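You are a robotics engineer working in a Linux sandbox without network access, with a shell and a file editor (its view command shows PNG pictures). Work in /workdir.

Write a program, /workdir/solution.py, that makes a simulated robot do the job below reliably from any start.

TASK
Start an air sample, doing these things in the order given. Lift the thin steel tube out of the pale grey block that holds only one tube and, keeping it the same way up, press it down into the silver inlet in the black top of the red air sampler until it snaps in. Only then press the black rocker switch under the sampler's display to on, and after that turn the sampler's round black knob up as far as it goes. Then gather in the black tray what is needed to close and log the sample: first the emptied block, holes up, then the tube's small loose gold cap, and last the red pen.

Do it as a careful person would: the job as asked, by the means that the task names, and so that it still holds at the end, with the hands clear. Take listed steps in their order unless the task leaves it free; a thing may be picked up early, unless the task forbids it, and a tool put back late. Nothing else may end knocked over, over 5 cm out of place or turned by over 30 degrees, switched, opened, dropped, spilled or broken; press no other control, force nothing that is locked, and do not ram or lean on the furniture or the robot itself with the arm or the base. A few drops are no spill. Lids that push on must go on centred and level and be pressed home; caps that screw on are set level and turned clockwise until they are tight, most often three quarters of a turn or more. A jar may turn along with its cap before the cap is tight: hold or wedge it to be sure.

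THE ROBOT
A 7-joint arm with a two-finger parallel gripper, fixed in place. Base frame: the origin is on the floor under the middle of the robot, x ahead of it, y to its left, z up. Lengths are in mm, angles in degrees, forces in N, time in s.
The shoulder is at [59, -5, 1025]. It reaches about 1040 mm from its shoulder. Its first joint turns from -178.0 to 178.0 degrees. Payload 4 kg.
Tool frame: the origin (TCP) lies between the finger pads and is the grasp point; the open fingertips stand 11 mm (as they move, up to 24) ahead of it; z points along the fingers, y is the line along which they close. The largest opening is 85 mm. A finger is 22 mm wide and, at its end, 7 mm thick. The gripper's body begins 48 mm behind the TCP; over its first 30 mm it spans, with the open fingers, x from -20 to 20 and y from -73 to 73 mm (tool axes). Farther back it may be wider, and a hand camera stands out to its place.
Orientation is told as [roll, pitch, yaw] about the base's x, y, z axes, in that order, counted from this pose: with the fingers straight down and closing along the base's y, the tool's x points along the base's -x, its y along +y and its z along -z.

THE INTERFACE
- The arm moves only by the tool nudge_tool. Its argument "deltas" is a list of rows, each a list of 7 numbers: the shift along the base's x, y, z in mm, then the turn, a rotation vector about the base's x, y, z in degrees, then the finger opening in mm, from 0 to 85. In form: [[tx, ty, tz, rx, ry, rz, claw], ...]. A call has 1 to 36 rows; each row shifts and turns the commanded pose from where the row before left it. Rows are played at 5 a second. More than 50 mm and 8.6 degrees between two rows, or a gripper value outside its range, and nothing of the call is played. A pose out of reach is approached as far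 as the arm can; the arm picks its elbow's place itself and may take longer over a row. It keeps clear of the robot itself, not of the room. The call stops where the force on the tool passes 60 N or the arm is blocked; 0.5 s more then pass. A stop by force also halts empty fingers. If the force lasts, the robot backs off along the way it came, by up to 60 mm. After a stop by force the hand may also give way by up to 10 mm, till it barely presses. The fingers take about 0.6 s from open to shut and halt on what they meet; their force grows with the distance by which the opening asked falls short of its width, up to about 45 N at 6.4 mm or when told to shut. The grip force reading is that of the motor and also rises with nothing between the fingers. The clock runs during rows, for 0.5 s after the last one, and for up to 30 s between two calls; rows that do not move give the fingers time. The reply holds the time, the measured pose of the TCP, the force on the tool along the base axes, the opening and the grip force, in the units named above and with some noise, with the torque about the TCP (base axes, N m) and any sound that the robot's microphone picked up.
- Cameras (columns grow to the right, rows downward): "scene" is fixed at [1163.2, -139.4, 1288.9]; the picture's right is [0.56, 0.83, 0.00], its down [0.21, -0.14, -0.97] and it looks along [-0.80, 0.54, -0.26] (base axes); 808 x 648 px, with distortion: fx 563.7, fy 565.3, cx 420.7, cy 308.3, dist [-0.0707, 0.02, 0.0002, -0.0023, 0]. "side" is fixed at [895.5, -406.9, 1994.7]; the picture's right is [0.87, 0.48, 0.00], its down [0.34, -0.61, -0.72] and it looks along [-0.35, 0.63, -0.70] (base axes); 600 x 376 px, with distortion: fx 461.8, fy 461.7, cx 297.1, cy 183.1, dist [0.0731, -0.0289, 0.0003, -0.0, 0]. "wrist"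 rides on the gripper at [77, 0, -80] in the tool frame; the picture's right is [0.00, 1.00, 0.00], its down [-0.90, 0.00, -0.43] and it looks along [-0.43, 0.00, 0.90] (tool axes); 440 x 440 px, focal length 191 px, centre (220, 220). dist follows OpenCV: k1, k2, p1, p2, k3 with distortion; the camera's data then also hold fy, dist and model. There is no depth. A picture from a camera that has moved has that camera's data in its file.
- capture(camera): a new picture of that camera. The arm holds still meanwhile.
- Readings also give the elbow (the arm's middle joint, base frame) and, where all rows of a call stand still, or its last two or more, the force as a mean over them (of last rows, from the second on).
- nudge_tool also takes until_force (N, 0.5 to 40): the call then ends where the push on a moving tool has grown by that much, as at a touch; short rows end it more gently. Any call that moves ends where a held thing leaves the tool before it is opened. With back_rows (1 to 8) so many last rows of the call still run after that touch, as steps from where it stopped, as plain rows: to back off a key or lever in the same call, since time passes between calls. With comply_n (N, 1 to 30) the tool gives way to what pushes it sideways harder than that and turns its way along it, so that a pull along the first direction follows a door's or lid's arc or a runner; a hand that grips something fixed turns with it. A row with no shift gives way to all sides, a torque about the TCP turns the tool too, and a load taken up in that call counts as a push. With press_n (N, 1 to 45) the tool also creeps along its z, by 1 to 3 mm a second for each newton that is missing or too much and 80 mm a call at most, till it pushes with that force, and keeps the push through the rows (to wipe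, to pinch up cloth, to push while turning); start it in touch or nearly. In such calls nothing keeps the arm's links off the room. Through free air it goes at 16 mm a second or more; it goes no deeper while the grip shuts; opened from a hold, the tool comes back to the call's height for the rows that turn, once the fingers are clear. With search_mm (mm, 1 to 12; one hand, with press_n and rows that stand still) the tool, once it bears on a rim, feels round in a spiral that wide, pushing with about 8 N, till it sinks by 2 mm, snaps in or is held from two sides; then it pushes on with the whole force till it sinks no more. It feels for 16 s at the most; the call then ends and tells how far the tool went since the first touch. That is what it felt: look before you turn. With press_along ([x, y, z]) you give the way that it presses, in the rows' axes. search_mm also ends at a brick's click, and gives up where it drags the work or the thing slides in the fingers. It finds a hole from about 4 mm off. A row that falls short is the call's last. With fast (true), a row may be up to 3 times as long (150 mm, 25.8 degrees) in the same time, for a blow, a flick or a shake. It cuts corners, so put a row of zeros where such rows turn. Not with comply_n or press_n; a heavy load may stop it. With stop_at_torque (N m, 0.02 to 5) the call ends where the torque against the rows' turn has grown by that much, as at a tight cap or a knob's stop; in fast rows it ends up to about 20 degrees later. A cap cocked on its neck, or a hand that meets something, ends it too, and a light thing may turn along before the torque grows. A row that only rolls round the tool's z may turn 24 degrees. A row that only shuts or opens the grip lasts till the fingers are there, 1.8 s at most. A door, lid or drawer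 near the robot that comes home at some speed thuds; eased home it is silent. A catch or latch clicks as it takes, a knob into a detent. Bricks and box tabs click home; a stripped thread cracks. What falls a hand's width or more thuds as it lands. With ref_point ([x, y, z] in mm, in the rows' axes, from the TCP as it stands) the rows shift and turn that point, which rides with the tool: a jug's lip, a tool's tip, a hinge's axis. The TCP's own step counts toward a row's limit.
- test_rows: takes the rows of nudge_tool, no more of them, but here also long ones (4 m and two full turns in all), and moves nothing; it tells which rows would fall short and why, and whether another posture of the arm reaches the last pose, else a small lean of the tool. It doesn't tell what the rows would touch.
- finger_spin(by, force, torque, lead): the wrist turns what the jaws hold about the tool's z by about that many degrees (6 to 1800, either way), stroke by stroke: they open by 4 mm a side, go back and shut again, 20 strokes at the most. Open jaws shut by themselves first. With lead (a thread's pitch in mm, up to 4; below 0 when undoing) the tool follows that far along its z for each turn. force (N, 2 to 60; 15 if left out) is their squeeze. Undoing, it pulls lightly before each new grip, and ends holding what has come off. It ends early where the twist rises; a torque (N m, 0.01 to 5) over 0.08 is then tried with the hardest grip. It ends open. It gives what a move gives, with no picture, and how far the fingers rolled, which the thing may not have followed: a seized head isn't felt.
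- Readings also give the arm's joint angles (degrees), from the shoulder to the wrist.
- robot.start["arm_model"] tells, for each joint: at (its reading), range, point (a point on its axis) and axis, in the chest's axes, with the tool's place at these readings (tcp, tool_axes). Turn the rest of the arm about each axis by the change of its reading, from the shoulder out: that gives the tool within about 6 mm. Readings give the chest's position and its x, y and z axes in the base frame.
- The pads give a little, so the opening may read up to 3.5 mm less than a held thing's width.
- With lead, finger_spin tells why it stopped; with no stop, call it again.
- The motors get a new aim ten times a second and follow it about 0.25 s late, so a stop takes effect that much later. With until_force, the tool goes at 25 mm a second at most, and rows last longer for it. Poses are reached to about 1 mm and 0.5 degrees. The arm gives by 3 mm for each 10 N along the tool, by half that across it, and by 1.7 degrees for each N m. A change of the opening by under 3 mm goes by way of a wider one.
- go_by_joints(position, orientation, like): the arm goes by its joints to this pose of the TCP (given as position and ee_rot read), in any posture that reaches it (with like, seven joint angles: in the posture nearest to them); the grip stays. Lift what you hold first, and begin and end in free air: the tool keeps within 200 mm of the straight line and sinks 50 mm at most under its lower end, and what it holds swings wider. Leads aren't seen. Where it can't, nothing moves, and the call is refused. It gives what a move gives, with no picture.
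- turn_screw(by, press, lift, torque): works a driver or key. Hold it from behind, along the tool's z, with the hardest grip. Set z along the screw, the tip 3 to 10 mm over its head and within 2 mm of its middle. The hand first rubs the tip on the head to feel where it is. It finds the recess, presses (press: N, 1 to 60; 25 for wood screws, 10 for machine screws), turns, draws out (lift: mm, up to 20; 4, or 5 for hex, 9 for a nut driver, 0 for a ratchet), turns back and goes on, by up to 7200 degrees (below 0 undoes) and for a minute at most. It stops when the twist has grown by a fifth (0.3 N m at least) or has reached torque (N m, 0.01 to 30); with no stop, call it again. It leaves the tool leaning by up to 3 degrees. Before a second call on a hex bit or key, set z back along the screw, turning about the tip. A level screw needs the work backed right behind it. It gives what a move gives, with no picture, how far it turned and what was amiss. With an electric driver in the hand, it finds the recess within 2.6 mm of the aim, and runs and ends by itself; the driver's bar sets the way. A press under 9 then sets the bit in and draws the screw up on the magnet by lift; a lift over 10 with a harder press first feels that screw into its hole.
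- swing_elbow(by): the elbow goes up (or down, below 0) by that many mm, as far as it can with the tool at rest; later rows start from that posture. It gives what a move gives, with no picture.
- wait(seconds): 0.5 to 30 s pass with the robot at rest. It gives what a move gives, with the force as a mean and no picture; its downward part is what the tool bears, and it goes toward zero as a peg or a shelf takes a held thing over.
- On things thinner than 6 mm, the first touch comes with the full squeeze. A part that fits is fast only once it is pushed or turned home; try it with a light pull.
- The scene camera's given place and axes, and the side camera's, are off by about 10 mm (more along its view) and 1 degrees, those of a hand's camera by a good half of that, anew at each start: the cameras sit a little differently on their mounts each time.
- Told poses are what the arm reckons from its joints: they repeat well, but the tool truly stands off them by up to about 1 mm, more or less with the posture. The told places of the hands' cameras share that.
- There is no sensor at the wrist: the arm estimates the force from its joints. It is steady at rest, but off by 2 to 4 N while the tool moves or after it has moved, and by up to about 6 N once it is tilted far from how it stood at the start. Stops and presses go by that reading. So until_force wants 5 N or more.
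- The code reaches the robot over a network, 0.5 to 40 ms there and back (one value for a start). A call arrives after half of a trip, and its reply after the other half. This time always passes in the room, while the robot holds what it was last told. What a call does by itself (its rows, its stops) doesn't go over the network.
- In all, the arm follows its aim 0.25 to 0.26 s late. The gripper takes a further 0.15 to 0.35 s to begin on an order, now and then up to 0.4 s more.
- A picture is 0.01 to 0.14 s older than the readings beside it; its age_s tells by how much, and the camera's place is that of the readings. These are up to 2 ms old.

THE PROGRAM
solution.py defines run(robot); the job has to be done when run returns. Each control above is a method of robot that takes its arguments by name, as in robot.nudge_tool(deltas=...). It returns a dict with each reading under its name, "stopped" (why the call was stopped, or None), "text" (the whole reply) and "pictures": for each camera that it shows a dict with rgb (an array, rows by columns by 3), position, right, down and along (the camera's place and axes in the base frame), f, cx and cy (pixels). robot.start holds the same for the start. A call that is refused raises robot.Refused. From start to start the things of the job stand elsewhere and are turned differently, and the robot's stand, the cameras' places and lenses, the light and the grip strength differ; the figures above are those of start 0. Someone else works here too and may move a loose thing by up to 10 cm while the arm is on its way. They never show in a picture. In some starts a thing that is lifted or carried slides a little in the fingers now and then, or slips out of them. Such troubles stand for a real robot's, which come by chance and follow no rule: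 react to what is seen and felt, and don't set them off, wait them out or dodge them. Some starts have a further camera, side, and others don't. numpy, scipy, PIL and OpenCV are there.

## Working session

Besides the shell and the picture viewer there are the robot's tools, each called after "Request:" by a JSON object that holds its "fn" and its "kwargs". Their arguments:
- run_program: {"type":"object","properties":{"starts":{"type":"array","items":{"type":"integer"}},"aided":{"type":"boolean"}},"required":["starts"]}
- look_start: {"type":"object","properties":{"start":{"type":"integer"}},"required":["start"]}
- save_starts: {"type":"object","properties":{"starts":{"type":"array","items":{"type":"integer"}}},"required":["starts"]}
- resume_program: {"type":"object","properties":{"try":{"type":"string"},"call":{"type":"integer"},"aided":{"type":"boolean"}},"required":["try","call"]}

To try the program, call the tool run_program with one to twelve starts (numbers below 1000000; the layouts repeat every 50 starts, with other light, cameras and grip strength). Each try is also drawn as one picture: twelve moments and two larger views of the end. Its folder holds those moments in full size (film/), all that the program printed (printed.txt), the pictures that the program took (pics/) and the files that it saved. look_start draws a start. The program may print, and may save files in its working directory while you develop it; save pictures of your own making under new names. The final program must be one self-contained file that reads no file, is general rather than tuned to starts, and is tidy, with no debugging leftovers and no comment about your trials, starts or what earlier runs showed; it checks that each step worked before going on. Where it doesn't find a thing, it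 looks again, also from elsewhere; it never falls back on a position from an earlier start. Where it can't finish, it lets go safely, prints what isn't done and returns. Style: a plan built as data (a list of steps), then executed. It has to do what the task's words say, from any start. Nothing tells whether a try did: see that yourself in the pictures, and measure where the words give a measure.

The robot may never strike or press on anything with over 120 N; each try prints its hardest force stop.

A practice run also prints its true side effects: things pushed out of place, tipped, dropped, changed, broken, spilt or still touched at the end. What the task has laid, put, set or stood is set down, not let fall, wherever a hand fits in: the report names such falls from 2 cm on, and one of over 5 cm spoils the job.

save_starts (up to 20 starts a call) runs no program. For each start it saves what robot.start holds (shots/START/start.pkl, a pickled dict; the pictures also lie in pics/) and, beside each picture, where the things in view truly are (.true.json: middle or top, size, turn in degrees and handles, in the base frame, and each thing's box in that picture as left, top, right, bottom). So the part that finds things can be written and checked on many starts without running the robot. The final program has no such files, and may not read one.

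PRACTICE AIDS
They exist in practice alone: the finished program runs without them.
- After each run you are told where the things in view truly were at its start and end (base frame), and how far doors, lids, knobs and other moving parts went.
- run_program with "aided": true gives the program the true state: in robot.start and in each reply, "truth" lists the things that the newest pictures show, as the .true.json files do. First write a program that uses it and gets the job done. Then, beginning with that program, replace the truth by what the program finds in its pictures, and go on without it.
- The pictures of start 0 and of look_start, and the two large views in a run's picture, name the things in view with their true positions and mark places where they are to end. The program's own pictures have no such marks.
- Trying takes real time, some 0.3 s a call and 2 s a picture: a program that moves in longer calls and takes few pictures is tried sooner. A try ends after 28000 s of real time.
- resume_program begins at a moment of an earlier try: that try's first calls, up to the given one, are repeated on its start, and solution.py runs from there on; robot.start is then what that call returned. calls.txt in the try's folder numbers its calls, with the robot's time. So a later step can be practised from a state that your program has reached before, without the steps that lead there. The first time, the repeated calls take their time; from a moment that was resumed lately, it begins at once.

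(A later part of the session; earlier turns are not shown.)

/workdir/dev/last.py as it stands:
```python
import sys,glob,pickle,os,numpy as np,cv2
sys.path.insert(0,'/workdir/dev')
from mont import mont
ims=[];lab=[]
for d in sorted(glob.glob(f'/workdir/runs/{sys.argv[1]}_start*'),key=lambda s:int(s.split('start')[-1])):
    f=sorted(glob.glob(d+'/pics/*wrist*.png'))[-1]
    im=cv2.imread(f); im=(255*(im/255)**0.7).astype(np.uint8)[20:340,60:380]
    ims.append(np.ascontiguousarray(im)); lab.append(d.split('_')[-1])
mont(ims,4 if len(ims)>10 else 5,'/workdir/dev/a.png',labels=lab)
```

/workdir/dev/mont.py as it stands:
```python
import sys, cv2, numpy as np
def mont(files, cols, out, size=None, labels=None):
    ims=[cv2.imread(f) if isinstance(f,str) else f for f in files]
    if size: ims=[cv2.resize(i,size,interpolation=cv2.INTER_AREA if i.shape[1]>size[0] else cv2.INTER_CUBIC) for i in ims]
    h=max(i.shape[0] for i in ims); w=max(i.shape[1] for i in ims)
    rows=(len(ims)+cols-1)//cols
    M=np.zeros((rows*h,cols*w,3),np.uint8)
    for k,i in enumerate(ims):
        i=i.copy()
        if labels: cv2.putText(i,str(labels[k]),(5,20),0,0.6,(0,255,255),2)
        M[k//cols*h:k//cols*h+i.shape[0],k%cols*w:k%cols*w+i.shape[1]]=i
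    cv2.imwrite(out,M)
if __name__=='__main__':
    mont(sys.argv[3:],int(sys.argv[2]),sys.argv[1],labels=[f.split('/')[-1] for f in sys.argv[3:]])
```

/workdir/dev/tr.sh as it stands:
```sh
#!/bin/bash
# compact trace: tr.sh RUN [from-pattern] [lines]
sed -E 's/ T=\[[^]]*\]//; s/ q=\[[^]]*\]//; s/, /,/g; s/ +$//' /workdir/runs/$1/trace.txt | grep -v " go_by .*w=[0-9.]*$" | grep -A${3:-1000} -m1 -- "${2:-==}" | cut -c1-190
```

Request:
{"fn": "run_program", "kwargs": {"starts": [162,163,164,165,166,167,168,169,170,171,172,173]}}

```text
start 162: the program ran to its end; ended at 309 s after 172 calls; force stops 0; side effects: none; picture: runs/039_start162/film.png
truly, at the start (base frame, mm): air sampler middle [478.0, 572.0, 1025.0], turned 19.0 degrees; sampler switch middle [460.0, 470.0, 1026.0], turned to -11.0 degrees (shut -11.0, open 11.0); flow knob middle [546.0, 496.0, 1026.0], turned to -0.0 degrees (shut 0.0, open 180.0); tube block middle [99.0, 607.0, 867.0], turned -104.0 degrees; black tray top [571.0, 141.0, 854.0], turned -58.0 degrees; tube cap middle [262.0, 445.0, 858.0], turned -45.0 degrees; pen middle [339.0, 334.0, 857.0], turned -172.0 degrees; black tray middle [571.0, 141.0, 877.0], turned -58.0 degrees
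truly, at the end (base frame, mm): air sampler middle [478.0, 572.0, 1025.0], turned 18.0 degrees; sampler switch middle [460.0, 470.0, 1027.0], turned to 11.0 degrees (shut -11.0, open 11.0); flow knob middle [546.0, 495.0, 1026.0], turned to 179.8 degrees (shut 0.0, open 180.0); tube block middle [545.0, 124.0, 871.0], turned -58.0 degrees; black tray top [571.0, 141.0, 854.0], turned -58.0 degrees; tube cap middle [524.0, 217.0, 862.0], turned 19.0 degrees; pen middle [604.0, 163.0, 861.0], turned 122.0 degrees
truly, parts that move: sampler switch turns from -11 (shut) to 11 (open) degrees: -11 at the start, -11 to 11 on the way, 11 at the end; flow knob turns from 0 (shut) to 180 (open) degrees: -0 at the start, -0 to 179.9 on the way, 179.8 at the end; lab balance tare button slides from 0 (shut) to 2 (open) mm: -0 at the start, -0 to -0 on the way, -0 at the end; lab balance side door slides from 0 (shut) to 108 (open) mm: 0 at the start, 0 to 0 on the way, 0 at the end
put the block in the tray: the hand met something
The job is done.

start 163: the program ran to its end; ended at 335 s after 189 calls; force stops 0; side effects: none; picture: runs/039_start163/film.png
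truly, at the start (base frame, mm): air sampler middle [465.0, 541.0, 1025.0], turned -155.0 degrees; sampler switch middle [471.0, 644.0, 1026.0], turned to -11.0 degrees (shut -11.0, open 11.0); flow knob middle [388.0, 608.0, 1026.0], turned to -0.0 degrees (shut 0.0, open 180.0); tube block middle [110.0, 764.0, 867.0], turned -24.0 degrees; black tray top [646.0, 204.0, 854.0], turned 52.0 degrees; tube cap middle [262.0, 516.0, 858.0], turned -45.0 degrees; pen middle [306.0, 388.0, 857.0], turned 25.0 degrees; black tray middle [646.0, 204.0, 877.0], turned 52.0 degrees
truly, at the end (base frame, mm): air sampler middle [465.0, 541.0, 1025.0], turned -155.0 degrees; sampler switch middle [471.0, 645.0, 1027.0], turned to 11.0 degrees (shut -11.0, open 11.0); flow knob middle [388.0, 609.0, 1026.0], turned to 180.0 degrees (shut 0.0, open 180.0); tube block middle [611.0, 162.0, 871.0], turned -37.0 degrees; black tray top [646.0, 204.0, 854.0], turned 52.0 degrees; pen middle [654.0, 215.0, 861.0], turned -38.0 degrees
truly, parts that move: sampler switch turns from -11 (shut) to 11 (open) degrees: -11 at the start, -11 to 11 on the way, 11 at the end; flow knob turns from 0 (shut) to 180 (open) degrees: -0 at the start, -0 to 180 on the way, 180 at the end; sample drawer slides from 0 (shut) to 360 (open) mm: 0 at the start, 0 to 0 on the way, 0 at the end; record drawer slides from 0 (shut) to 360 (open) mm: 0 at the start, 0 to 0 on the way, 0 at the end; safety drawer slides from 0 (shut) to 360 (open) mm: 0 at the start, 0 to 0 on the way, 0 at the end; lab balance tare button slides from 0 (shut) to 2 (open) mm: -0 at the start, -0 to -0 on the way, -0 at the end; cloth drawer slides from 0 (shut) to 360 (open) mm: 0 at the start, 0 to 0 on the way,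 0 at the end; lab balance side door slides from 0 (shut) to 108 (open) mm: 0 at the start, 0 to 0 on the way, 0 at the end
The job is done.

start 164: the program ran to its end; ended at 456 s after 239 calls; force stops 0; side effects: none; picture: runs/039_start164/film.png
truly, at the start (base frame, mm): air sampler middle [394.0, 484.0, 1025.0], turned 124.0 degrees; sampler switch middle [498.0, 494.0, 1026.0], turned to -11.0 degrees (shut -11.0, open 11.0); flow knob middle [449.0, 570.0, 1026.0], turned to -0.0 degrees (shut 0.0, open 180.0); tube block middle [85.0, 663.0, 867.0], turned 17.0 degrees; black tray top [542.0, 99.0, 854.0], turned 147.0 degrees; tube cap middle [191.0, 445.0, 858.0], turned -45.0 degrees; pen middle [234.0, 329.0, 857.0], turned 108.0 degrees; black tray middle [542.0, 99.0, 877.0], turned 147.0 degrees
truly, at the end (base frame, mm): air sampler middle [399.0, 482.0, 1025.0], turned 124.0 degrees; sampler switch middle [502.0, 491.0, 1027.0], turned to 11.0 degrees (shut -11.0, open 11.0); flow knob middle [455.0, 567.0, 1026.0], turned to 179.9 degrees (shut 0.0, open 180.0); tube block middle [525.0, 73.0, 871.0], turned 147.0 degrees; black tray top [542.0, 99.0, 854.0], turned 147.0 degrees; pen middle [565.0, 133.0, 861.0], turned 147.0 degrees
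truly, parts that move: sampler switch turns from -11 (shut) to 11 (open) degrees: -11 at the start, -11 to 11 on the way, 11 at the end; flow knob turns from 0 (shut) to 180 (open) degrees: -0 at the start, -0 to 180 on the way, 179.9 at the end; safety drawer slides from 0 (shut) to 360 (open) mm: 0 at the start, 0 to 0 on the way, 0 at the end; lab balance side door slides from 0 (shut) to 108 (open) mm: 0 at the start, 0 to 0 on the way, 0 at the end; lab balance tare button slides from 0 (shut) to 2 (open) mm: -0 at the start, -0 to -0 on the way, -0 at the end
The job is done.

start 165: the program ran to its end; ended at 509 s after 264 calls; force stops 0; side effects: none; picture: runs/039_start165/film.png
truly, at the start (base frame, mm): air sampler middle [429.0, 735.0, 1025.0], turned -134.0 degrees; sampler switch middle [398.0, 835.0, 1026.0], turned to -11.0 degrees (shut -11.0, open 11.0); flow knob middle [334.0, 772.0, 1026.0], turned to -0.0 degrees (shut 0.0, open 180.0); tube block middle [86.0, 734.0, 867.0], turned -163.0 degrees; black tray top [503.0, 241.0, 854.0], turned -125.0 degrees; tube cap middle [226.0, 552.0, 858.0], turned -45.0 degrees; pen middle [392.0, 496.0, 857.0], turned -108.0 degrees; black tray middle [503.0, 241.0, 877.0], turned -125.0 degrees
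truly, at the end (base frame, mm): air sampler middle [427.0, 739.0, 1025.0], turned -134.0 degrees; sampler switch middle [395.0, 838.0, 1027.0], turned to 11.0 degrees (shut -11.0, open 11.0); flow knob middle [331.0, 775.0, 1026.0], turned to 180.0 degrees (shut 0.0, open 180.0); tube block middle [536.0, 292.0, 871.0], turned 145.0 degrees; black tray top [503.0, 241.0, 854.0], turned -125.0 degrees; tube cap middle [449.0, 166.0, 862.0], turned -47.0 degrees; pen middle [513.0, 251.0, 861.0], turned 145.0 degrees
truly, parts that move: sampler switch turns from -11 (shut) to 11 (open) degrees: -11 at the start, -11 to 11 on the way, 11 at the end; flow knob turns from 0 (shut) to 180 (open) degrees: -0 at the start, -0 to 180 on the way, 180 at the end; lab balance side door slides from 0 (shut) to 108 (open) mm: 0 at the start, 0 to 0 on the way, 0 at the end; record drawer slides from 0 (shut) to 360 (open) mm: 0 at the start, 0 to 0 on the way, 0 at the end; lab balance tare button slides from 0 (shut) to 2 (open) mm: -0 at the start, -0 to -0 on the way, -0 at the end; sample drawer slides from 0 (shut) to 360 (open) mm: 0 at the start, 0 to 0 on the way, 0 at the end; safety drawer slides from 0 (shut) to 360 (open) mm: 0 at the start, 0 to 0 on the way, 0 at the end
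put the cap in the tray: the way is no longer open
The job is done.

start 166: the program ran to its end; ended at 400 s after 217 calls; force stops 0; side effects: none; picture: runs/039_start166/film.png
truly, at the start (base frame, mm): air sampler middle [411.0, 675.0, 1025.0], turned -33.0 degrees; sampler switch middle [320.0, 625.0, 1026.0], turned to -11.0 degrees (shut -11.0, open 11.0); flow knob middle [394.0, 574.0, 1026.0], turned to -0.0 degrees (shut 0.0, open 180.0); tube block middle [209.0, 641.0, 867.0], turned -37.0 degrees; black tray top [651.0, 151.0, 854.0], turned 53.0 degrees; tube cap middle [226.0, 481.0, 858.0], turned -45.0 degrees; pen middle [260.0, 338.0, 857.0], turned 71.0 degrees; black tray middle [651.0, 151.0, 877.0], turned 53.0 degrees
truly, at the end (base frame, mm): air sampler middle [411.0, 674.0, 1025.0], turned -33.0 degrees; sampler switch middle [320.0, 624.0, 1027.0], turned to 11.0 degrees (shut -11.0, open 11.0); flow knob middle [394.0, 573.0, 1026.0], turned to 180.0 degrees (shut 0.0, open 180.0); tube block middle [685.0, 198.0, 871.0], turned -36.0 degrees; black tray top [651.0, 151.0, 854.0], turned 53.0 degrees; tube cap middle [623.0, 112.0, 862.0], turned -68.0 degrees; pen middle [641.0, 137.0, 861.0], turned -36.0 degrees
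truly, parts that move: sampler switch turns from -11 (shut) to 11 (open) degrees: -11 at the start, -11 to 11 on the way, 11 at the end; flow knob turns from 0 (shut) to 180 (open) degrees: -0 at the start, -0 to 180 on the way, 180 at the end; record drawer slides from 0 (shut) to 360 (open) mm: 0 at the start, 0 to 0 on the way, 0 at the end; lab balance tare button slides from 0 (shut) to 2 (open) mm: -0 at the start, -0 to -0 on the way, -0 at the end; safety drawer slides from 0 (shut) to 360 (open) mm: 0 at the start, 0 to 0 on the way, 0 at the end; lab balance side door slides from 0 (shut) to 108 (open) mm: 0 at the start, 0 to 0 on the way, 0 at the end; cloth drawer slides from 0 (shut) to 360 (open) mm: 0 at the start, 0 to 0 on the way, 0 at the end
put the block in the tray: stopped in row 8: the held thing left the tool; the commanded pose is now the measured one
put the cap in the tray: stopped in row 15: the held thing left the tool; the commanded pose is now the measured one
The job is done.

start 167: the program ran to its end; ended at 333 s after 182 calls; force stops 0; side effects: none; picture: runs/039_start167/film.png
truly, at the start (base frame, mm): air sampler middle [471.0, 600.0, 1025.0], turned -131.0 degrees; sampler switch middle [434.0, 698.0, 1026.0], turned to -11.0 degrees (shut -11.0, open 11.0); flow knob middle [373.0, 631.0, 1026.0], turned to -0.0 degrees (shut 0.0, open 180.0); tube block middle [164.0, 669.0, 867.0], turned -4.0 degrees; black tray top [639.0, 100.0, 854.0], turned -81.0 degrees; tube cap middle [226.0, 481.0, 858.0], turned -45.0 degrees; pen middle [211.0, 368.0, 857.0], turned 117.0 degrees; black tray middle [639.0, 100.0, 877.0], turned -81.0 degrees
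truly, at the end (base frame, mm): air sampler middle [470.0, 600.0, 1025.0], turned -131.0 degrees; sampler switch middle [434.0, 698.0, 1027.0], turned to 11.0 degrees (shut -11.0, open 11.0); flow knob middle [373.0, 631.0, 1026.0], turned to 179.7 degrees (shut 0.0, open 180.0); tube block middle [607.0, 96.0, 871.0], turned -81.0 degrees; black tray top [638.0, 102.0, 854.0], turned -81.0 degrees; tube cap middle [623.0, 192.0, 862.0], turned -84.0 degrees; pen middle [676.0, 107.0, 861.0], turned 99.0 degrees
truly, parts that move: sampler switch turns from -11 (shut) to 11 (open) degrees: -11 at the start, -11 to 11 on the way, 11 at the end; flow knob turns from 0 (shut) to 180 (open) degrees: -0 at the start, -0 to 180 on the way, 179.7 at the end; record drawer slides from 0 (shut) to 360 (open) mm: 0 at the start, 0 to 0 on the way, 0 at the end; sample drawer slides from 0 (shut) to 360 (open) mm: 0 at the start, 0 to 0 on the way, 0 at the end; safety drawer slides from 0 (shut) to 360 (open) mm: 0 at the start, 0 to 0 on the way, 0 at the end; lab balance tare button slides from 0 (shut) to 2 (open) mm: -0 at the start, -0 to -0 on the way, -0 at the end; cloth drawer slides from 0 (shut) to 360 (open) mm: 0 at the start, 0 to 0 on the way, 0 at the end; lab balance side door slides from 0 (shut) to 108 (open) mm: 0 at the start, 0 to 0 on the way, 0 at the end
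put the pen in the tray: stopped in row 11: the held thing left the tool; the commanded pose is now the measured one
The job is done.

start 168: the program ran to its end; ended at 389 s after 221 calls; force stops 0; side effects: none; picture: runs/039_start168/film.png
truly, at the start (base frame, mm): air sampler middle [357.0, 556.0, 1025.0], turned -140.0 degrees; sampler switch middle [337.0, 658.0, 1026.0], turned to -11.0 degrees (shut -11.0, open 11.0); flow knob middle [266.0, 603.0, 1026.0], turned to -0.0 degrees (shut 0.0, open 180.0); tube block middle [6.0, 559.0, 867.0], turned -58.0 degrees; black tray top [573.0, 40.0, 854.0], turned 106.0 degrees; tube cap middle [226.0, 410.0, 858.0], turned -45.0 degrees; pen middle [319.0, 207.0, 857.0], turned 16.0 degrees; black tray middle [573.0, 40.0, 877.0], turned 106.0 degrees
truly, at the end (base frame, mm): air sampler middle [356.0, 555.0, 1025.0], turned -140.0 degrees; sampler switch middle [336.0, 657.0, 1027.0], turned to 11.0 degrees (shut -11.0, open 11.0); flow knob middle [265.0, 601.0, 1026.0], turned to 180.0 degrees (shut 0.0, open 180.0); tube block middle [541.0, 31.0, 871.0], turned -74.0 degrees; black tray top [573.0, 40.0, 854.0], turned 106.0 degrees; pen middle [607.0, 52.0, 861.0], turned -74.0 degrees
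truly, parts that move: sampler switch turns from -11 (shut) to 11 (open) degrees: -11 at the start, -11 to 11 on the way, 11 at the end; flow knob turns from 0 (shut) to 180 (open) degrees: -0 at the start, -0 to 180 on the way, 180 at the end; record drawer slides from 0 (shut) to 360 (open) mm: 0 at the start, 0 to 0 on the way, 0 at the end; sample drawer slides from 0 (shut) to 360 (open) mm: 0 at the start, 0 to 0 on the way, 0 at the end; safety drawer slides from 0 (shut) to 360 (open) mm: 0 at the start, 0 to 0 on the way, 0 at the end; lab balance tare button slides from 0 (shut) to 2 (open) mm: -0 at the start, -0 to -0 on the way, -0 at the end; lab balance side door slides from 0 (shut) to 108 (open) mm: 0 at the start, 0 to 0 on the way, 0 at the end; cloth drawer slides from 0 (shut) to 360 (open) mm: 0 at the start, 0 to 0 on the way, 0 at the end
The job is done.

start 169: the program ran to its end; ended at 314 s after 172 calls; force stops 0; side effects: none; picture: runs/039_start169/film.png
truly, at the start (base frame, mm): air sampler middle [339.0, 631.0, 1025.0], turned 62.0 degrees; sampler switch middle [395.0, 544.0, 1026.0], turned to -11.0 degrees (shut -11.0, open 11.0); flow knob middle [440.0, 621.0, 1026.0], turned to -0.0 degrees (shut 0.0, open 180.0); tube block middle [69.0, 566.0, 867.0], turned -109.0 degrees; black tray top [482.0, 120.0, 854.0], turned -65.0 degrees; tube cap middle [191.0, 445.0, 858.0], turned -45.0 degrees; pen middle [346.0, 298.0, 857.0], turned 86.0 degrees; black tray middle [482.0, 120.0, 877.0], turned -65.0 degrees
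truly, at the end (base frame, mm): air sampler middle [339.0, 631.0, 1025.0], turned 62.0 degrees; sampler switch middle [396.0, 544.0, 1027.0], turned to 11.0 degrees (shut -11.0, open 11.0); flow knob middle [441.0, 621.0, 1026.0], turned to 180.0 degrees (shut 0.0, open 180.0); tube block middle [450.0, 106.0, 871.0], turned -65.0 degrees; black tray top [482.0, 120.0, 854.0], turned -65.0 degrees; tube cap middle [441.0, 202.0, 862.0], turned 13.0 degrees; pen middle [516.0, 137.0, 861.0], turned 115.0 degrees
truly, parts that move: sampler switch turns from -11 (shut) to 11 (open) degrees: -11 at the start, -11 to 11 on the way, 11 at the end; flow knob turns from 0 (shut) to 180 (open) degrees: -0 at the start, -0 to 180 on the way, 180 at the end; lab balance side door slides from 0 (shut) to 108 (open) mm: 0 at the start, 0 to 0 on the way, 0 at the end; lab balance tare button slides from 0 (shut) to 2 (open) mm: -0 at the start, -0 to -0 on the way, -0 at the end
The job is done.

start 170: the program ran to its end; ended at 325 s after 178 calls; force stops 0; side effects: none; picture: runs/039_start170/film.png
truly, at the start (base frame, mm): air sampler middle [360.0, 638.0, 1025.0], turned 39.0 degrees; sampler switch middle [379.0, 535.0, 1026.0], turned to -11.0 degrees (shut -11.0, open 11.0); flow knob middle [451.0, 590.0, 1026.0], turned to -0.0 degrees (shut 0.0, open 180.0); tube block middle [40.0, 643.0, 867.0], turned 39.0 degrees; black tray top [421.0, 187.0, 854.0], turned -132.0 degrees; tube cap middle [156.0, 481.0, 858.0], turned -45.0 degrees; pen middle [242.0, 402.0, 857.0], turned 30.0 degrees; black tray middle [421.0, 187.0, 877.0], turned -132.0 degrees
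truly, at the end (base frame, mm): air sampler middle [361.0, 638.0, 1025.0], turned 39.0 degrees; sampler switch middle [379.0, 535.0, 1027.0], turned to 11.0 degrees (shut -11.0, open 11.0); flow knob middle [451.0, 590.0, 1026.0], turned to 179.3 degrees (shut 0.0, open 180.0); tube block middle [460.0, 229.0, 871.0], turned -42.0 degrees; black tray top [421.0, 187.0, 854.0], turned -132.0 degrees; tube cap middle [359.0, 121.0, 862.0], turned -43.0 degrees; pen middle [409.0, 176.0, 862.0], turned -42.0 degrees
truly, parts that move: sampler switch turns from -11 (shut) to 11 (open) degrees: -11 at the start, -11 to 11 on the way, 11 at the end; flow knob turns from 0 (shut) to 180 (open) degrees: -0 at the start, -0 to 180 on the way, 179.3 at the end; lab balance side door slides from 0 (shut) to 108 (open) mm: 0 at the start, 0 to 0 on the way, 0 at the end; lab balance tare button slides from 0 (shut) to 2 (open) mm: -0 at the start, -0 to -0 on the way, -0 at the end
put the pen in the tray: the pen is not where it was
The job is done.

start 171: the program ran to its end; ended at 523 s after 270 calls; force stops 0; side effects: none; picture: runs/039_start171/film.png
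truly, at the start (base frame, mm): air sampler middle [381.0, 632.0, 1025.0], turned 101.0 degrees; sampler switch middle [480.0, 601.0, 1026.0], turned to -11.0 degrees (shut -11.0, open 11.0); flow knob middle [465.0, 690.0, 1026.0], turned to -0.0 degrees (shut 0.0, open 180.0); tube block middle [27.0, 689.0, 867.0], turned 17.0 degrees; black tray top [640.0, 136.0, 854.0], turned -141.0 degrees; tube cap middle [226.0, 481.0, 858.0], turned -45.0 degrees; pen middle [334.0, 264.0, 857.0], turned 21.0 degrees; black tray middle [640.0, 136.0, 877.0], turned -141.0 degrees
truly, at the end (base frame, mm): air sampler middle [383.0, 634.0, 1025.0], turned 101.0 degrees; sampler switch middle [482.0, 602.0, 1027.0], turned to 11.0 degrees (shut -11.0, open 11.0); flow knob middle [468.0, 691.0, 1026.0], turned to 179.9 degrees (shut 0.0, open 180.0); tube block middle [685.0, 174.0, 871.0], turned -51.0 degrees; black tray top [640.0, 136.0, 854.0], turned -141.0 degrees; tube cap middle [569.0, 80.0, 862.0], turned -113.0 degrees; pen middle [628.0, 125.0, 861.0], turned -53.0 degrees
truly, parts that move: sampler switch turns from -11 (shut) to 11 (open) degrees: -11 at the start, -11 to 11 on the way, 11 at the end; flow knob turns from 0 (shut) to 180 (open) degrees: -0 at the start, -0 to 180 on the way, 179.9 at the end; record drawer slides from 0 (shut) to 360 (open) mm: 0 at the start, 0 to 0 on the way, 0 at the end; lab balance tare button slides from 0 (shut) to 2 (open) mm: -0 at the start, -0 to -0 on the way, -0 at the end; lab balance side door slides from 0 (shut) to 108 (open) mm: 0 at the start, 0 to 0 on the way, 0 at the end; sample drawer slides from 0 (shut) to 360 (open) mm: 0 at the start, 0 to 0 on the way, 0 at the end; safety drawer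 slides from 0 (shut) to 360 (open) mm: 0 at the start, 0 to 0 on the way, 0 at the end
The job is done.

start 172: the program ran to its end; ended at 344 s after 189 calls; force stops 0; side effects: none; picture: runs/039_start172/film.png
truly, at the start (base frame, mm): air sampler middle [410.0, 641.0, 1025.0], turned 39.0 degrees; sampler switch middle [428.0, 538.0, 1026.0], turned to -11.0 degrees (shut -11.0, open 11.0); flow knob middle [500.0, 593.0, 1026.0], turned to -0.0 degrees (shut 0.0, open 180.0); tube block middle [113.0, 682.0, 867.0], turned 92.0 degrees; black tray top [614.0, 132.0, 854.0], turned 140.0 degrees; tube cap middle [262.0, 516.0, 858.0], turned -45.0 degrees; pen middle [303.0, 375.0, 857.0], turned -109.0 degrees; black tray middle [614.0, 132.0, 877.0], turned 140.0 degrees
truly, at the end (base frame, mm): air sampler middle [410.0, 640.0, 1025.0], turned 39.0 degrees; sampler switch middle [428.0, 538.0, 1027.0], turned to 11.0 degrees (shut -11.0, open 11.0); flow knob middle [500.0, 591.0, 1026.0], turned to 180.0 degrees (shut 0.0, open 180.0); tube block middle [593.0, 107.0, 871.0], turned 139.0 degrees; black tray top [614.0, 132.0, 854.0], turned 139.0 degrees; tube cap middle [544.0, 191.0, 862.0], turned -26.0 degrees; pen middle [636.0, 162.0, 861.0], turned 139.0 degrees
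truly, parts that move: sampler switch turns from -11 (shut) to 11 (open) degrees: -11 at the start, -11 to 11 on the way, 11 at the end; flow knob turns from 0 (shut) to 180 (open) degrees: -0 at the start, -0 to 180 on the way, 180 at the end; sample drawer slides from 0 (shut) to 360 (open) mm: 0 at the start, 0 to 0 on the way, 0 at the end; record drawer slides from 0 (shut) to 360 (open) mm: 0 at the start, 0 to 0 on the way, 0 at the end; lab balance tare button slides from 0 (shut) to 2 (open) mm: -0 at the start, -0 to -0 on the way, -0 at the end; safety drawer slides from 0 (shut) to 360 (open) mm: 0 at the start, 0 to 0 on the way, 0 at the end; lab balance side door slides from 0 (shut) to 108 (open) mm: 0 at the start, 0 to 0 on the way, 0 at the end
put the cap in the tray: the way is no longer open
put the pen in the tray: the pen is not where it was
The job is done.

start 173: the program ran to its end; ended at 488 s after 256 calls; force stops 0; side effects: none; picture: runs/039_start173/film.png
truly, at the start (base frame, mm): air sampler middle [450.0, 676.0, 1025.0], turned 76.0 degrees; sampler switch middle [526.0, 605.0, 1026.0], turned to -11.0 degrees (shut -11.0, open 11.0); flow knob middle [551.0, 691.0, 1026.0], turned to -0.0 degrees (shut 0.0, open 180.0); tube block middle [150.0, 680.0, 867.0], turned -115.0 degrees; black tray top [523.0, 223.0, 854.0], turned 125.0 degrees; tube cap middle [262.0, 516.0, 858.0], turned -45.0 degrees; pen middle [300.0, 417.0, 857.0], turned 178.0 degrees; black tray middle [523.0, 223.0, 877.0], turned 125.0 degrees
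truly, at the end (base frame, mm): air sampler middle [449.0, 676.0, 1025.0], turned 75.0 degrees; sampler switch middle [524.0, 604.0, 1027.0], turned to 11.0 degrees (shut -11.0, open 11.0); flow knob middle [550.0, 690.0, 1026.0], turned to 180.0 degrees (shut 0.0, open 180.0); tube block middle [497.0, 203.0, 871.0], turned -55.0 degrees; black tray top [522.0, 223.0, 854.0], turned 125.0 degrees; tube cap middle [470.0, 297.0, 862.0], turned -45.0 degrees; pen middle [555.0, 244.0, 861.0], turned 125.0 degrees
truly, parts that move: sampler switch turns from -11 (shut) to 11 (open) degrees: -11 at the start, -11 to 11 on the way, 11 at the end; flow knob turns from 0 (shut) to 180 (open) degrees: -0 at the start, -0 to 180 on the way, 180 at the end; record drawer slides from 0 (shut) to 360 (open) mm: 0 at the start, 0 to 0 on the way, 0 at the end; sample drawer slides from 0 (shut) to 360 (open) mm: 0 at the start, 0 to 0 on the way, 0 at the end; lab balance tare button slides from 0 (shut) to 2 (open) mm: -0 at the start, -0 to -0 on the way, -0 at the end; lab balance side door slides from 0 (shut) to 108 (open) mm: 0 at the start, 0 to 0 on the way, 0 at the end; safety drawer slides from 0 (shut) to 360 (open) mm: 0 at the start, 0 to 0 on the way, 0 at the end
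The job is done.
```

```bash
cd /workdir && python dev/last.py 039 && dev/tr.sh 039_start162 "== put the block" 30
```

```text
== put the block in the tray
107 nudge 2 t=191.2 p=[99.2,607.1,987.6] F=[0.8,-0.1,1.4] w=62.8
-- gather_way ('block',Grip(side=180,tilt=0,lean=0,skew=0,spot=0,opening=62),(0,32,0),180,0,44)
109 picture 15
110 nudge 22 t=197.1 p=[99.3,607.2,899.8] F=[0.6,-1.9,2.1] w=62.8  stopped in row 21: the force on the tool changed by as much as was asked; the commanded pose now lies on the r
>>> put the block in the tray: the hand met something
111 nudge 6 t=198.8 p=[98.6,606.4,969.8] F=[3.1,-1.0,0.0] w=62.8
115 picture 16
121 picture 17
123 nudge 6 t=219.7 p=[131.9,568.1,987.1] F=[1.7,0.2,1.5] w=62.8
124 nudge 2 t=220.7 p=[132.0,567.9,987.1] F=[1.4,-0.3,1.7] w=62.8
-- gather_way ('block',Grip(side=0,tilt=0,lean=0,skew=0,spot=0,opening=62),(0,32,0),0,0,44)
126 picture 18
127 nudge 22 t=226.8 p=[131.5,568.2,880.9] F=[1.1,-1.2,0.7] w=62.8
129 picture 19
130 nudge 2 t=229.4 p=[131.5,568.4,881.4] F=[0.4,-1.5,1.0] w=42.1
131 nudge 3 t=230.6 p=[132.1,568.2,910.0] F=[1.2,-1.2,-1.1] w=42.1
132 nudge 24 t=235.9 p=[545.5,124.6,955.2] F=[0.9,1.3,-1.0] w=42.1
133 nudge 10 t=238.4 p=[545.4,124.9,909.8] F=[0.5,0.1,-1.7] w=42.1
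134 nudge 18 t=241.1 p=[545.4,125.2,890.4] F=[-0.2,-1.2,0.6] w=42.1  stopped in row 11: the force on the tool changed by as much as was asked; the commanded pose now lies on the r
135 nudge 2 t=242.4 p=[544.8,124.7,890.6] F=[-0.1,-1.1,-0.3] w=56.8
136 nudge 8 t=244.6 p=[544.1,124.6,996.4] F=[0.1,0.4,1.4] w=56.8
138 picture 20
   sampler=[483.3,557.5,852.4,18.5,0.0,0.0] tray=[571.8,141.4,852.0,122.3,0.0,0.0] cap=[262.7,445.7,852.0,26.8,0.0,0.0] pen=[361.0,336.6,852.0,187.3,0.0,0.0] block=[545.5,123.8,856.0,121.9,0
== put the cap in the tray
140 nudge 13 t=250.3 p=[262.1,445.7,982.6] F=[0.7,-0.4,0.6] w=56.8
141 nudge 2 t=251.6 p=[262.1,444.9,982.9] F=[0.8,-1.4,0.7] w=35.6
-- gather_way ('cap',Grip(side=60,tilt=0,lean=0,skew=0,spot=0,opening=36),(90,0,0),300,0,44)
143 picture 21
144 nudge 22 t=257.7 p=[262.0,445.4,877.7] F=[1.3,0.1,2.4] w=35.6
145 nudge 2 t=259.2 p=[262.0,445.4,877.7] F=[0.8,0.1,2.4] w=13.1
```

View /workdir/dev/a.png

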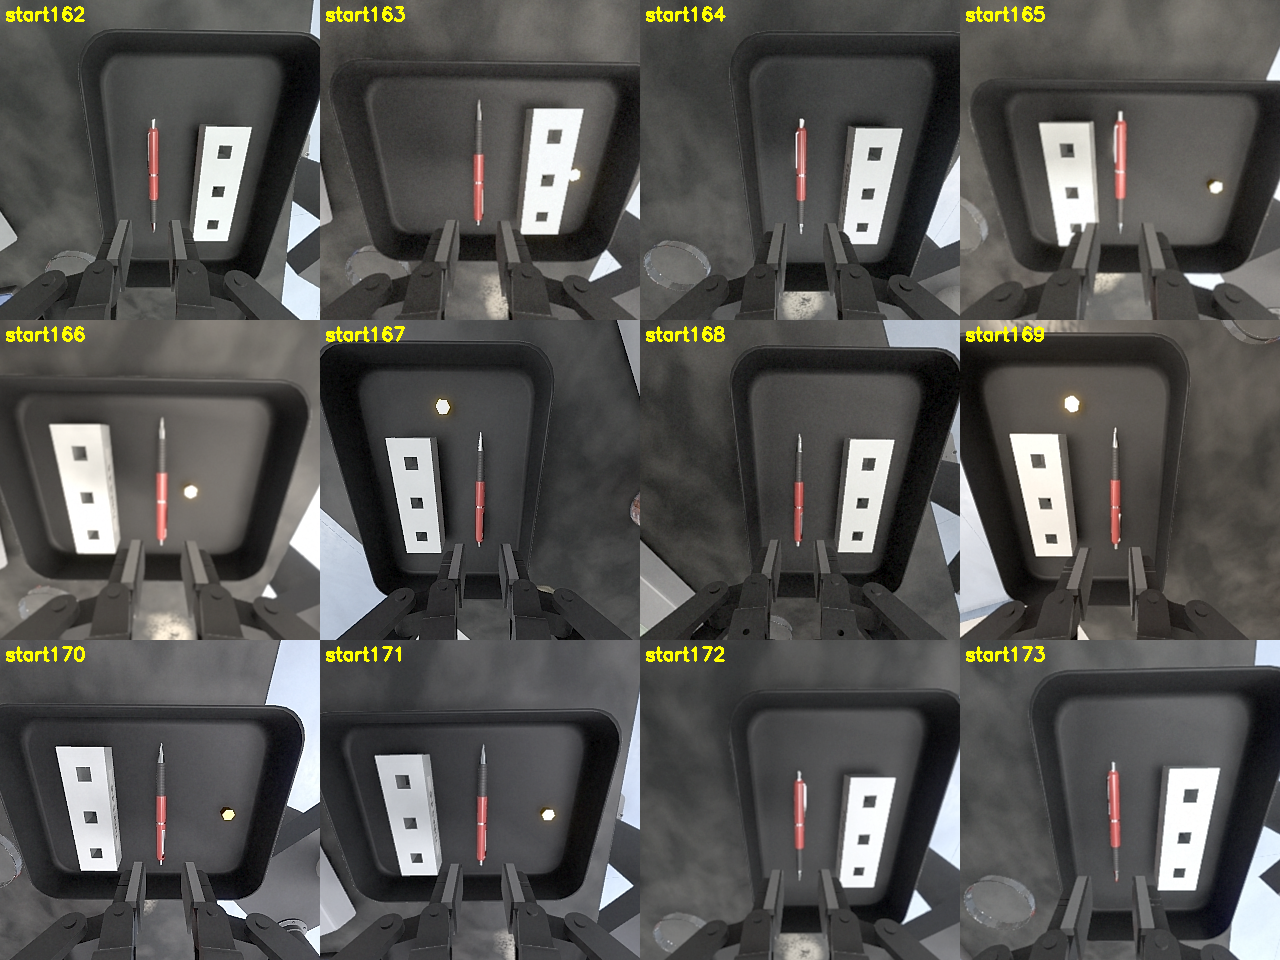

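```bash
cd /workdir && dev/tr.sh 039_start163 "== put the block" 70 | cut -c1-260;  python - <<'E'
import cv2,glob,numpy as np,sys
sys.path.insert(0,'/workdir/dev')
from mont import mont
fs=sorted(glob.glob('/workdir/runs/039_start163/pics/*wrist*.png'))
ims=[(255*(cv2.imread(f)/255)**0.7).astype(np.uint8) for f in fs[-6:]]
mont(ims,3,'/workdir/dev/a.png')
E
```

```text
== put the block in the tray
135 nudge 11 t=234.9 p=[135.8,725.5,987.0] F=[-0.4,-0.8,2.2] w=48.4
136 nudge 2 t=236.2 p=[135.4,725.2,987.2] F=[0.0,-0.5,1.2] w=62.4
-- gather_way ('block',Grip(side=180,tilt=18,lean=-12,skew=0,spot=0,opening=62),(-58,0,90),180,140,44)
138 picture 15
139 nudge 21 t=242.1 p=[114.0,756.5,887.7] F=[0.0,-0.7,2.0] w=62.4
141 picture 16
142 nudge 2 t=245.0 p=[114.1,756.7,888.4] F=[0.1,0.0,3.1] w=45.2
143 nudge 4 t=246.3 p=[113.3,756.4,921.5] F=[0.7,-0.4,-0.4] w=45.2
144 nudge 32 t=253.2 p=[612.1,154.6,957.2] F=[-1.6,-0.3,-0.4] w=45.2
145 nudge 10 t=255.7 p=[612.3,153.6,911.3] F=[1.1,0.6,-0.1] w=45.2
146 nudge 18 t=258.0 p=[612.8,154.4,896.9] F=[0.5,-0.4,2.2] w=45.2  stopped in row 9: the force on the tool changed by as much as was asked; the commanded pose now lies on the ro
147 nudge 2 t=259.3 p=[612.8,154.4,896.9] F=[0.9,-0.1,1.5] w=59.6
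148 nudge 7 t=261.2 p=[639.8,133.3,991.9] F=[0.5,-1.4,1.5] w=59.6
150 picture 17
   sampler=[457.7,553.8,852.5,205.2,0.0,0.0] tray=[644.8,203.5,852.0,51.8,0.0,0.0] block=[611.0,160.6,856.0,322.4,0.0,0.0] cap=[261.5,515.5,852.0,28.5,0.0,0.0] pen=[286.4,380.2,852.0,23.3,0.
== put the cap in the tray
158 nudge 2 t=280.3 p=[261.4,515.3,983.5] F=[0.5,0.6,0.8] w=36.4
-- gather_way ('cap',Grip(side=60,tilt=0,lean=0,skew=0,spot=0,opening=36),(-90,0,0),300,70,44)
160 picture 18
161 nudge 22 t=286.3 p=[261.6,515.5,878.5] F=[-0.3,-0.7,2.2] w=36.4
162 nudge 2 t=287.8 p=[261.6,515.5,878.5] F=[-0.4,-0.4,2.0] w=13.2
163 nudge 3 t=288.9 p=[261.6,515.2,906.4] F=[0.5,0.7,0.4] w=13.2
164 nudge 20 t=293.4 p=[589.0,132.7,951.7] F=[-0.1,1.1,2.7] w=11.6
165 nudge 10 t=295.9 p=[589.5,133.3,905.3] F=[0.7,0.7,2.4] w=11.6
166 nudge 18 t=298.9 p=[589.4,133.3,881.8] F=[0.4,0.8,3.1] w=11.6  stopped in row 13: the force on the tool changed by as much as was asked; the commanded pose now lies on the r
167 nudge 2 t=300.2 p=[589.5,133.3,881.8] F=[0.8,0.7,2.4] w=26.0
168 nudge 8 t=302.4 p=[589.4,132.5,993.3] F=[-0.2,0.2,-0.1] w=26.0
170 picture 19
   sampler=[457.7,553.8,852.5,205.2,0.0,0.0] tray=[644.8,203.5,852.0,51.8,0.0,0.0] block=[611.0,160.6,856.0,322.4,0.0,0.0] cap=[589.6,134.1,856.0,359.7,0.0,0.0] pen=[286.4,380.2,852.0,23.3,0
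== put the pen in the tray
172 nudge 11 t=306.5 p=[298.3,385.2,982.3] F=[1.3,0.1,1.5] w=26.0
173 nudge 2 t=307.8 p=[298.6,385.5,982.9] F=[0.7,0.8,1.7] w=32.0
-- gather_way ('pen',Grip(side=0,tilt=0,lean=0,skew=0,spot=14,opening=32),(15,0,90),180,0,44)
175 picture 20
176 nudge 22 t=313.8 p=[298.4,385.4,877.3] F=[1.3,0.2,3.5] w=32.0
178 picture 21
179 nudge 2 t=316.5 p=[298.5,385.6,877.7] F=[1.4,-0.4,2.5] w=10.0
180 nudge 3 t=317.6 p=[298.5,385.4,905.9] F=[1.2,-0.3,-0.3] w=10.0
181 nudge 16 t=321.5 p=[648.6,219.0,950.3] F=[-0.5,0.8,2.2] w=9.6
182 nudge 10 t=324.0 p=[648.9,220.4,904.7] F=[0.4,-0.4,2.8] w=9.6
183 nudge 18 t=327.3 p=[648.5,220.0,880.1] F=[1.2,-0.6,2.0] w=9.6  stopped in row 14: the force on the tool changed by as much as was asked; the commanded pose now lies on the r
184 nudge 2 t=328.6 p=[648.5,220.0,880.1] F=[1.1,-0.4,1.8] w=23.6
185 nudge 8 t=330.7 p=[649.0,219.6,992.2] F=[0.5,0.3,0.4] w=23.6
187 picture 22
   sampler=[457.7,553.8,852.5,205.2,0.0,0.0] tray=[644.8,203.5,852.0,51.8,0.0,0.0] block=[611.0,160.6,856.0,322.4,0.0,0.0] cap=[589.6,134.1,856.0,359.7,0.0,0.0] pen=[637.1,229.1,856.0,321.2,
== make sure that the tube is still seated
   sampler=[457.7,553.8,852.5,205.2,0.0,0.0] tray=[644.8,203.5,852.0,51.8,0.0,0.0] block=[611.0,160.6,856.0,322.4,0.0,0.0] cap=[589.6,134.1,856.0,359.7,0.0,0.0] pen=[637.1,229.1,856.0,321.2,
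== take the hand clear
189 nudge 14 t=335.1 p=[389.6,-29.3,1280.2] F=[0.9,1.2,1.7] w=23.6
   sampler=[457.7,553.8,852.5,205.2,0.0,0.0] tray=[644.8,203.5,852.0,51.8,0.0,0.0] block=[611.0,160.6,856.0,322.4,0.0,0.0] cap=[589.6,134.1,856.0,359.7,0.0,0.0] pen=[637.1,229.1,856.0,321.2,
>>> The job is done.
```

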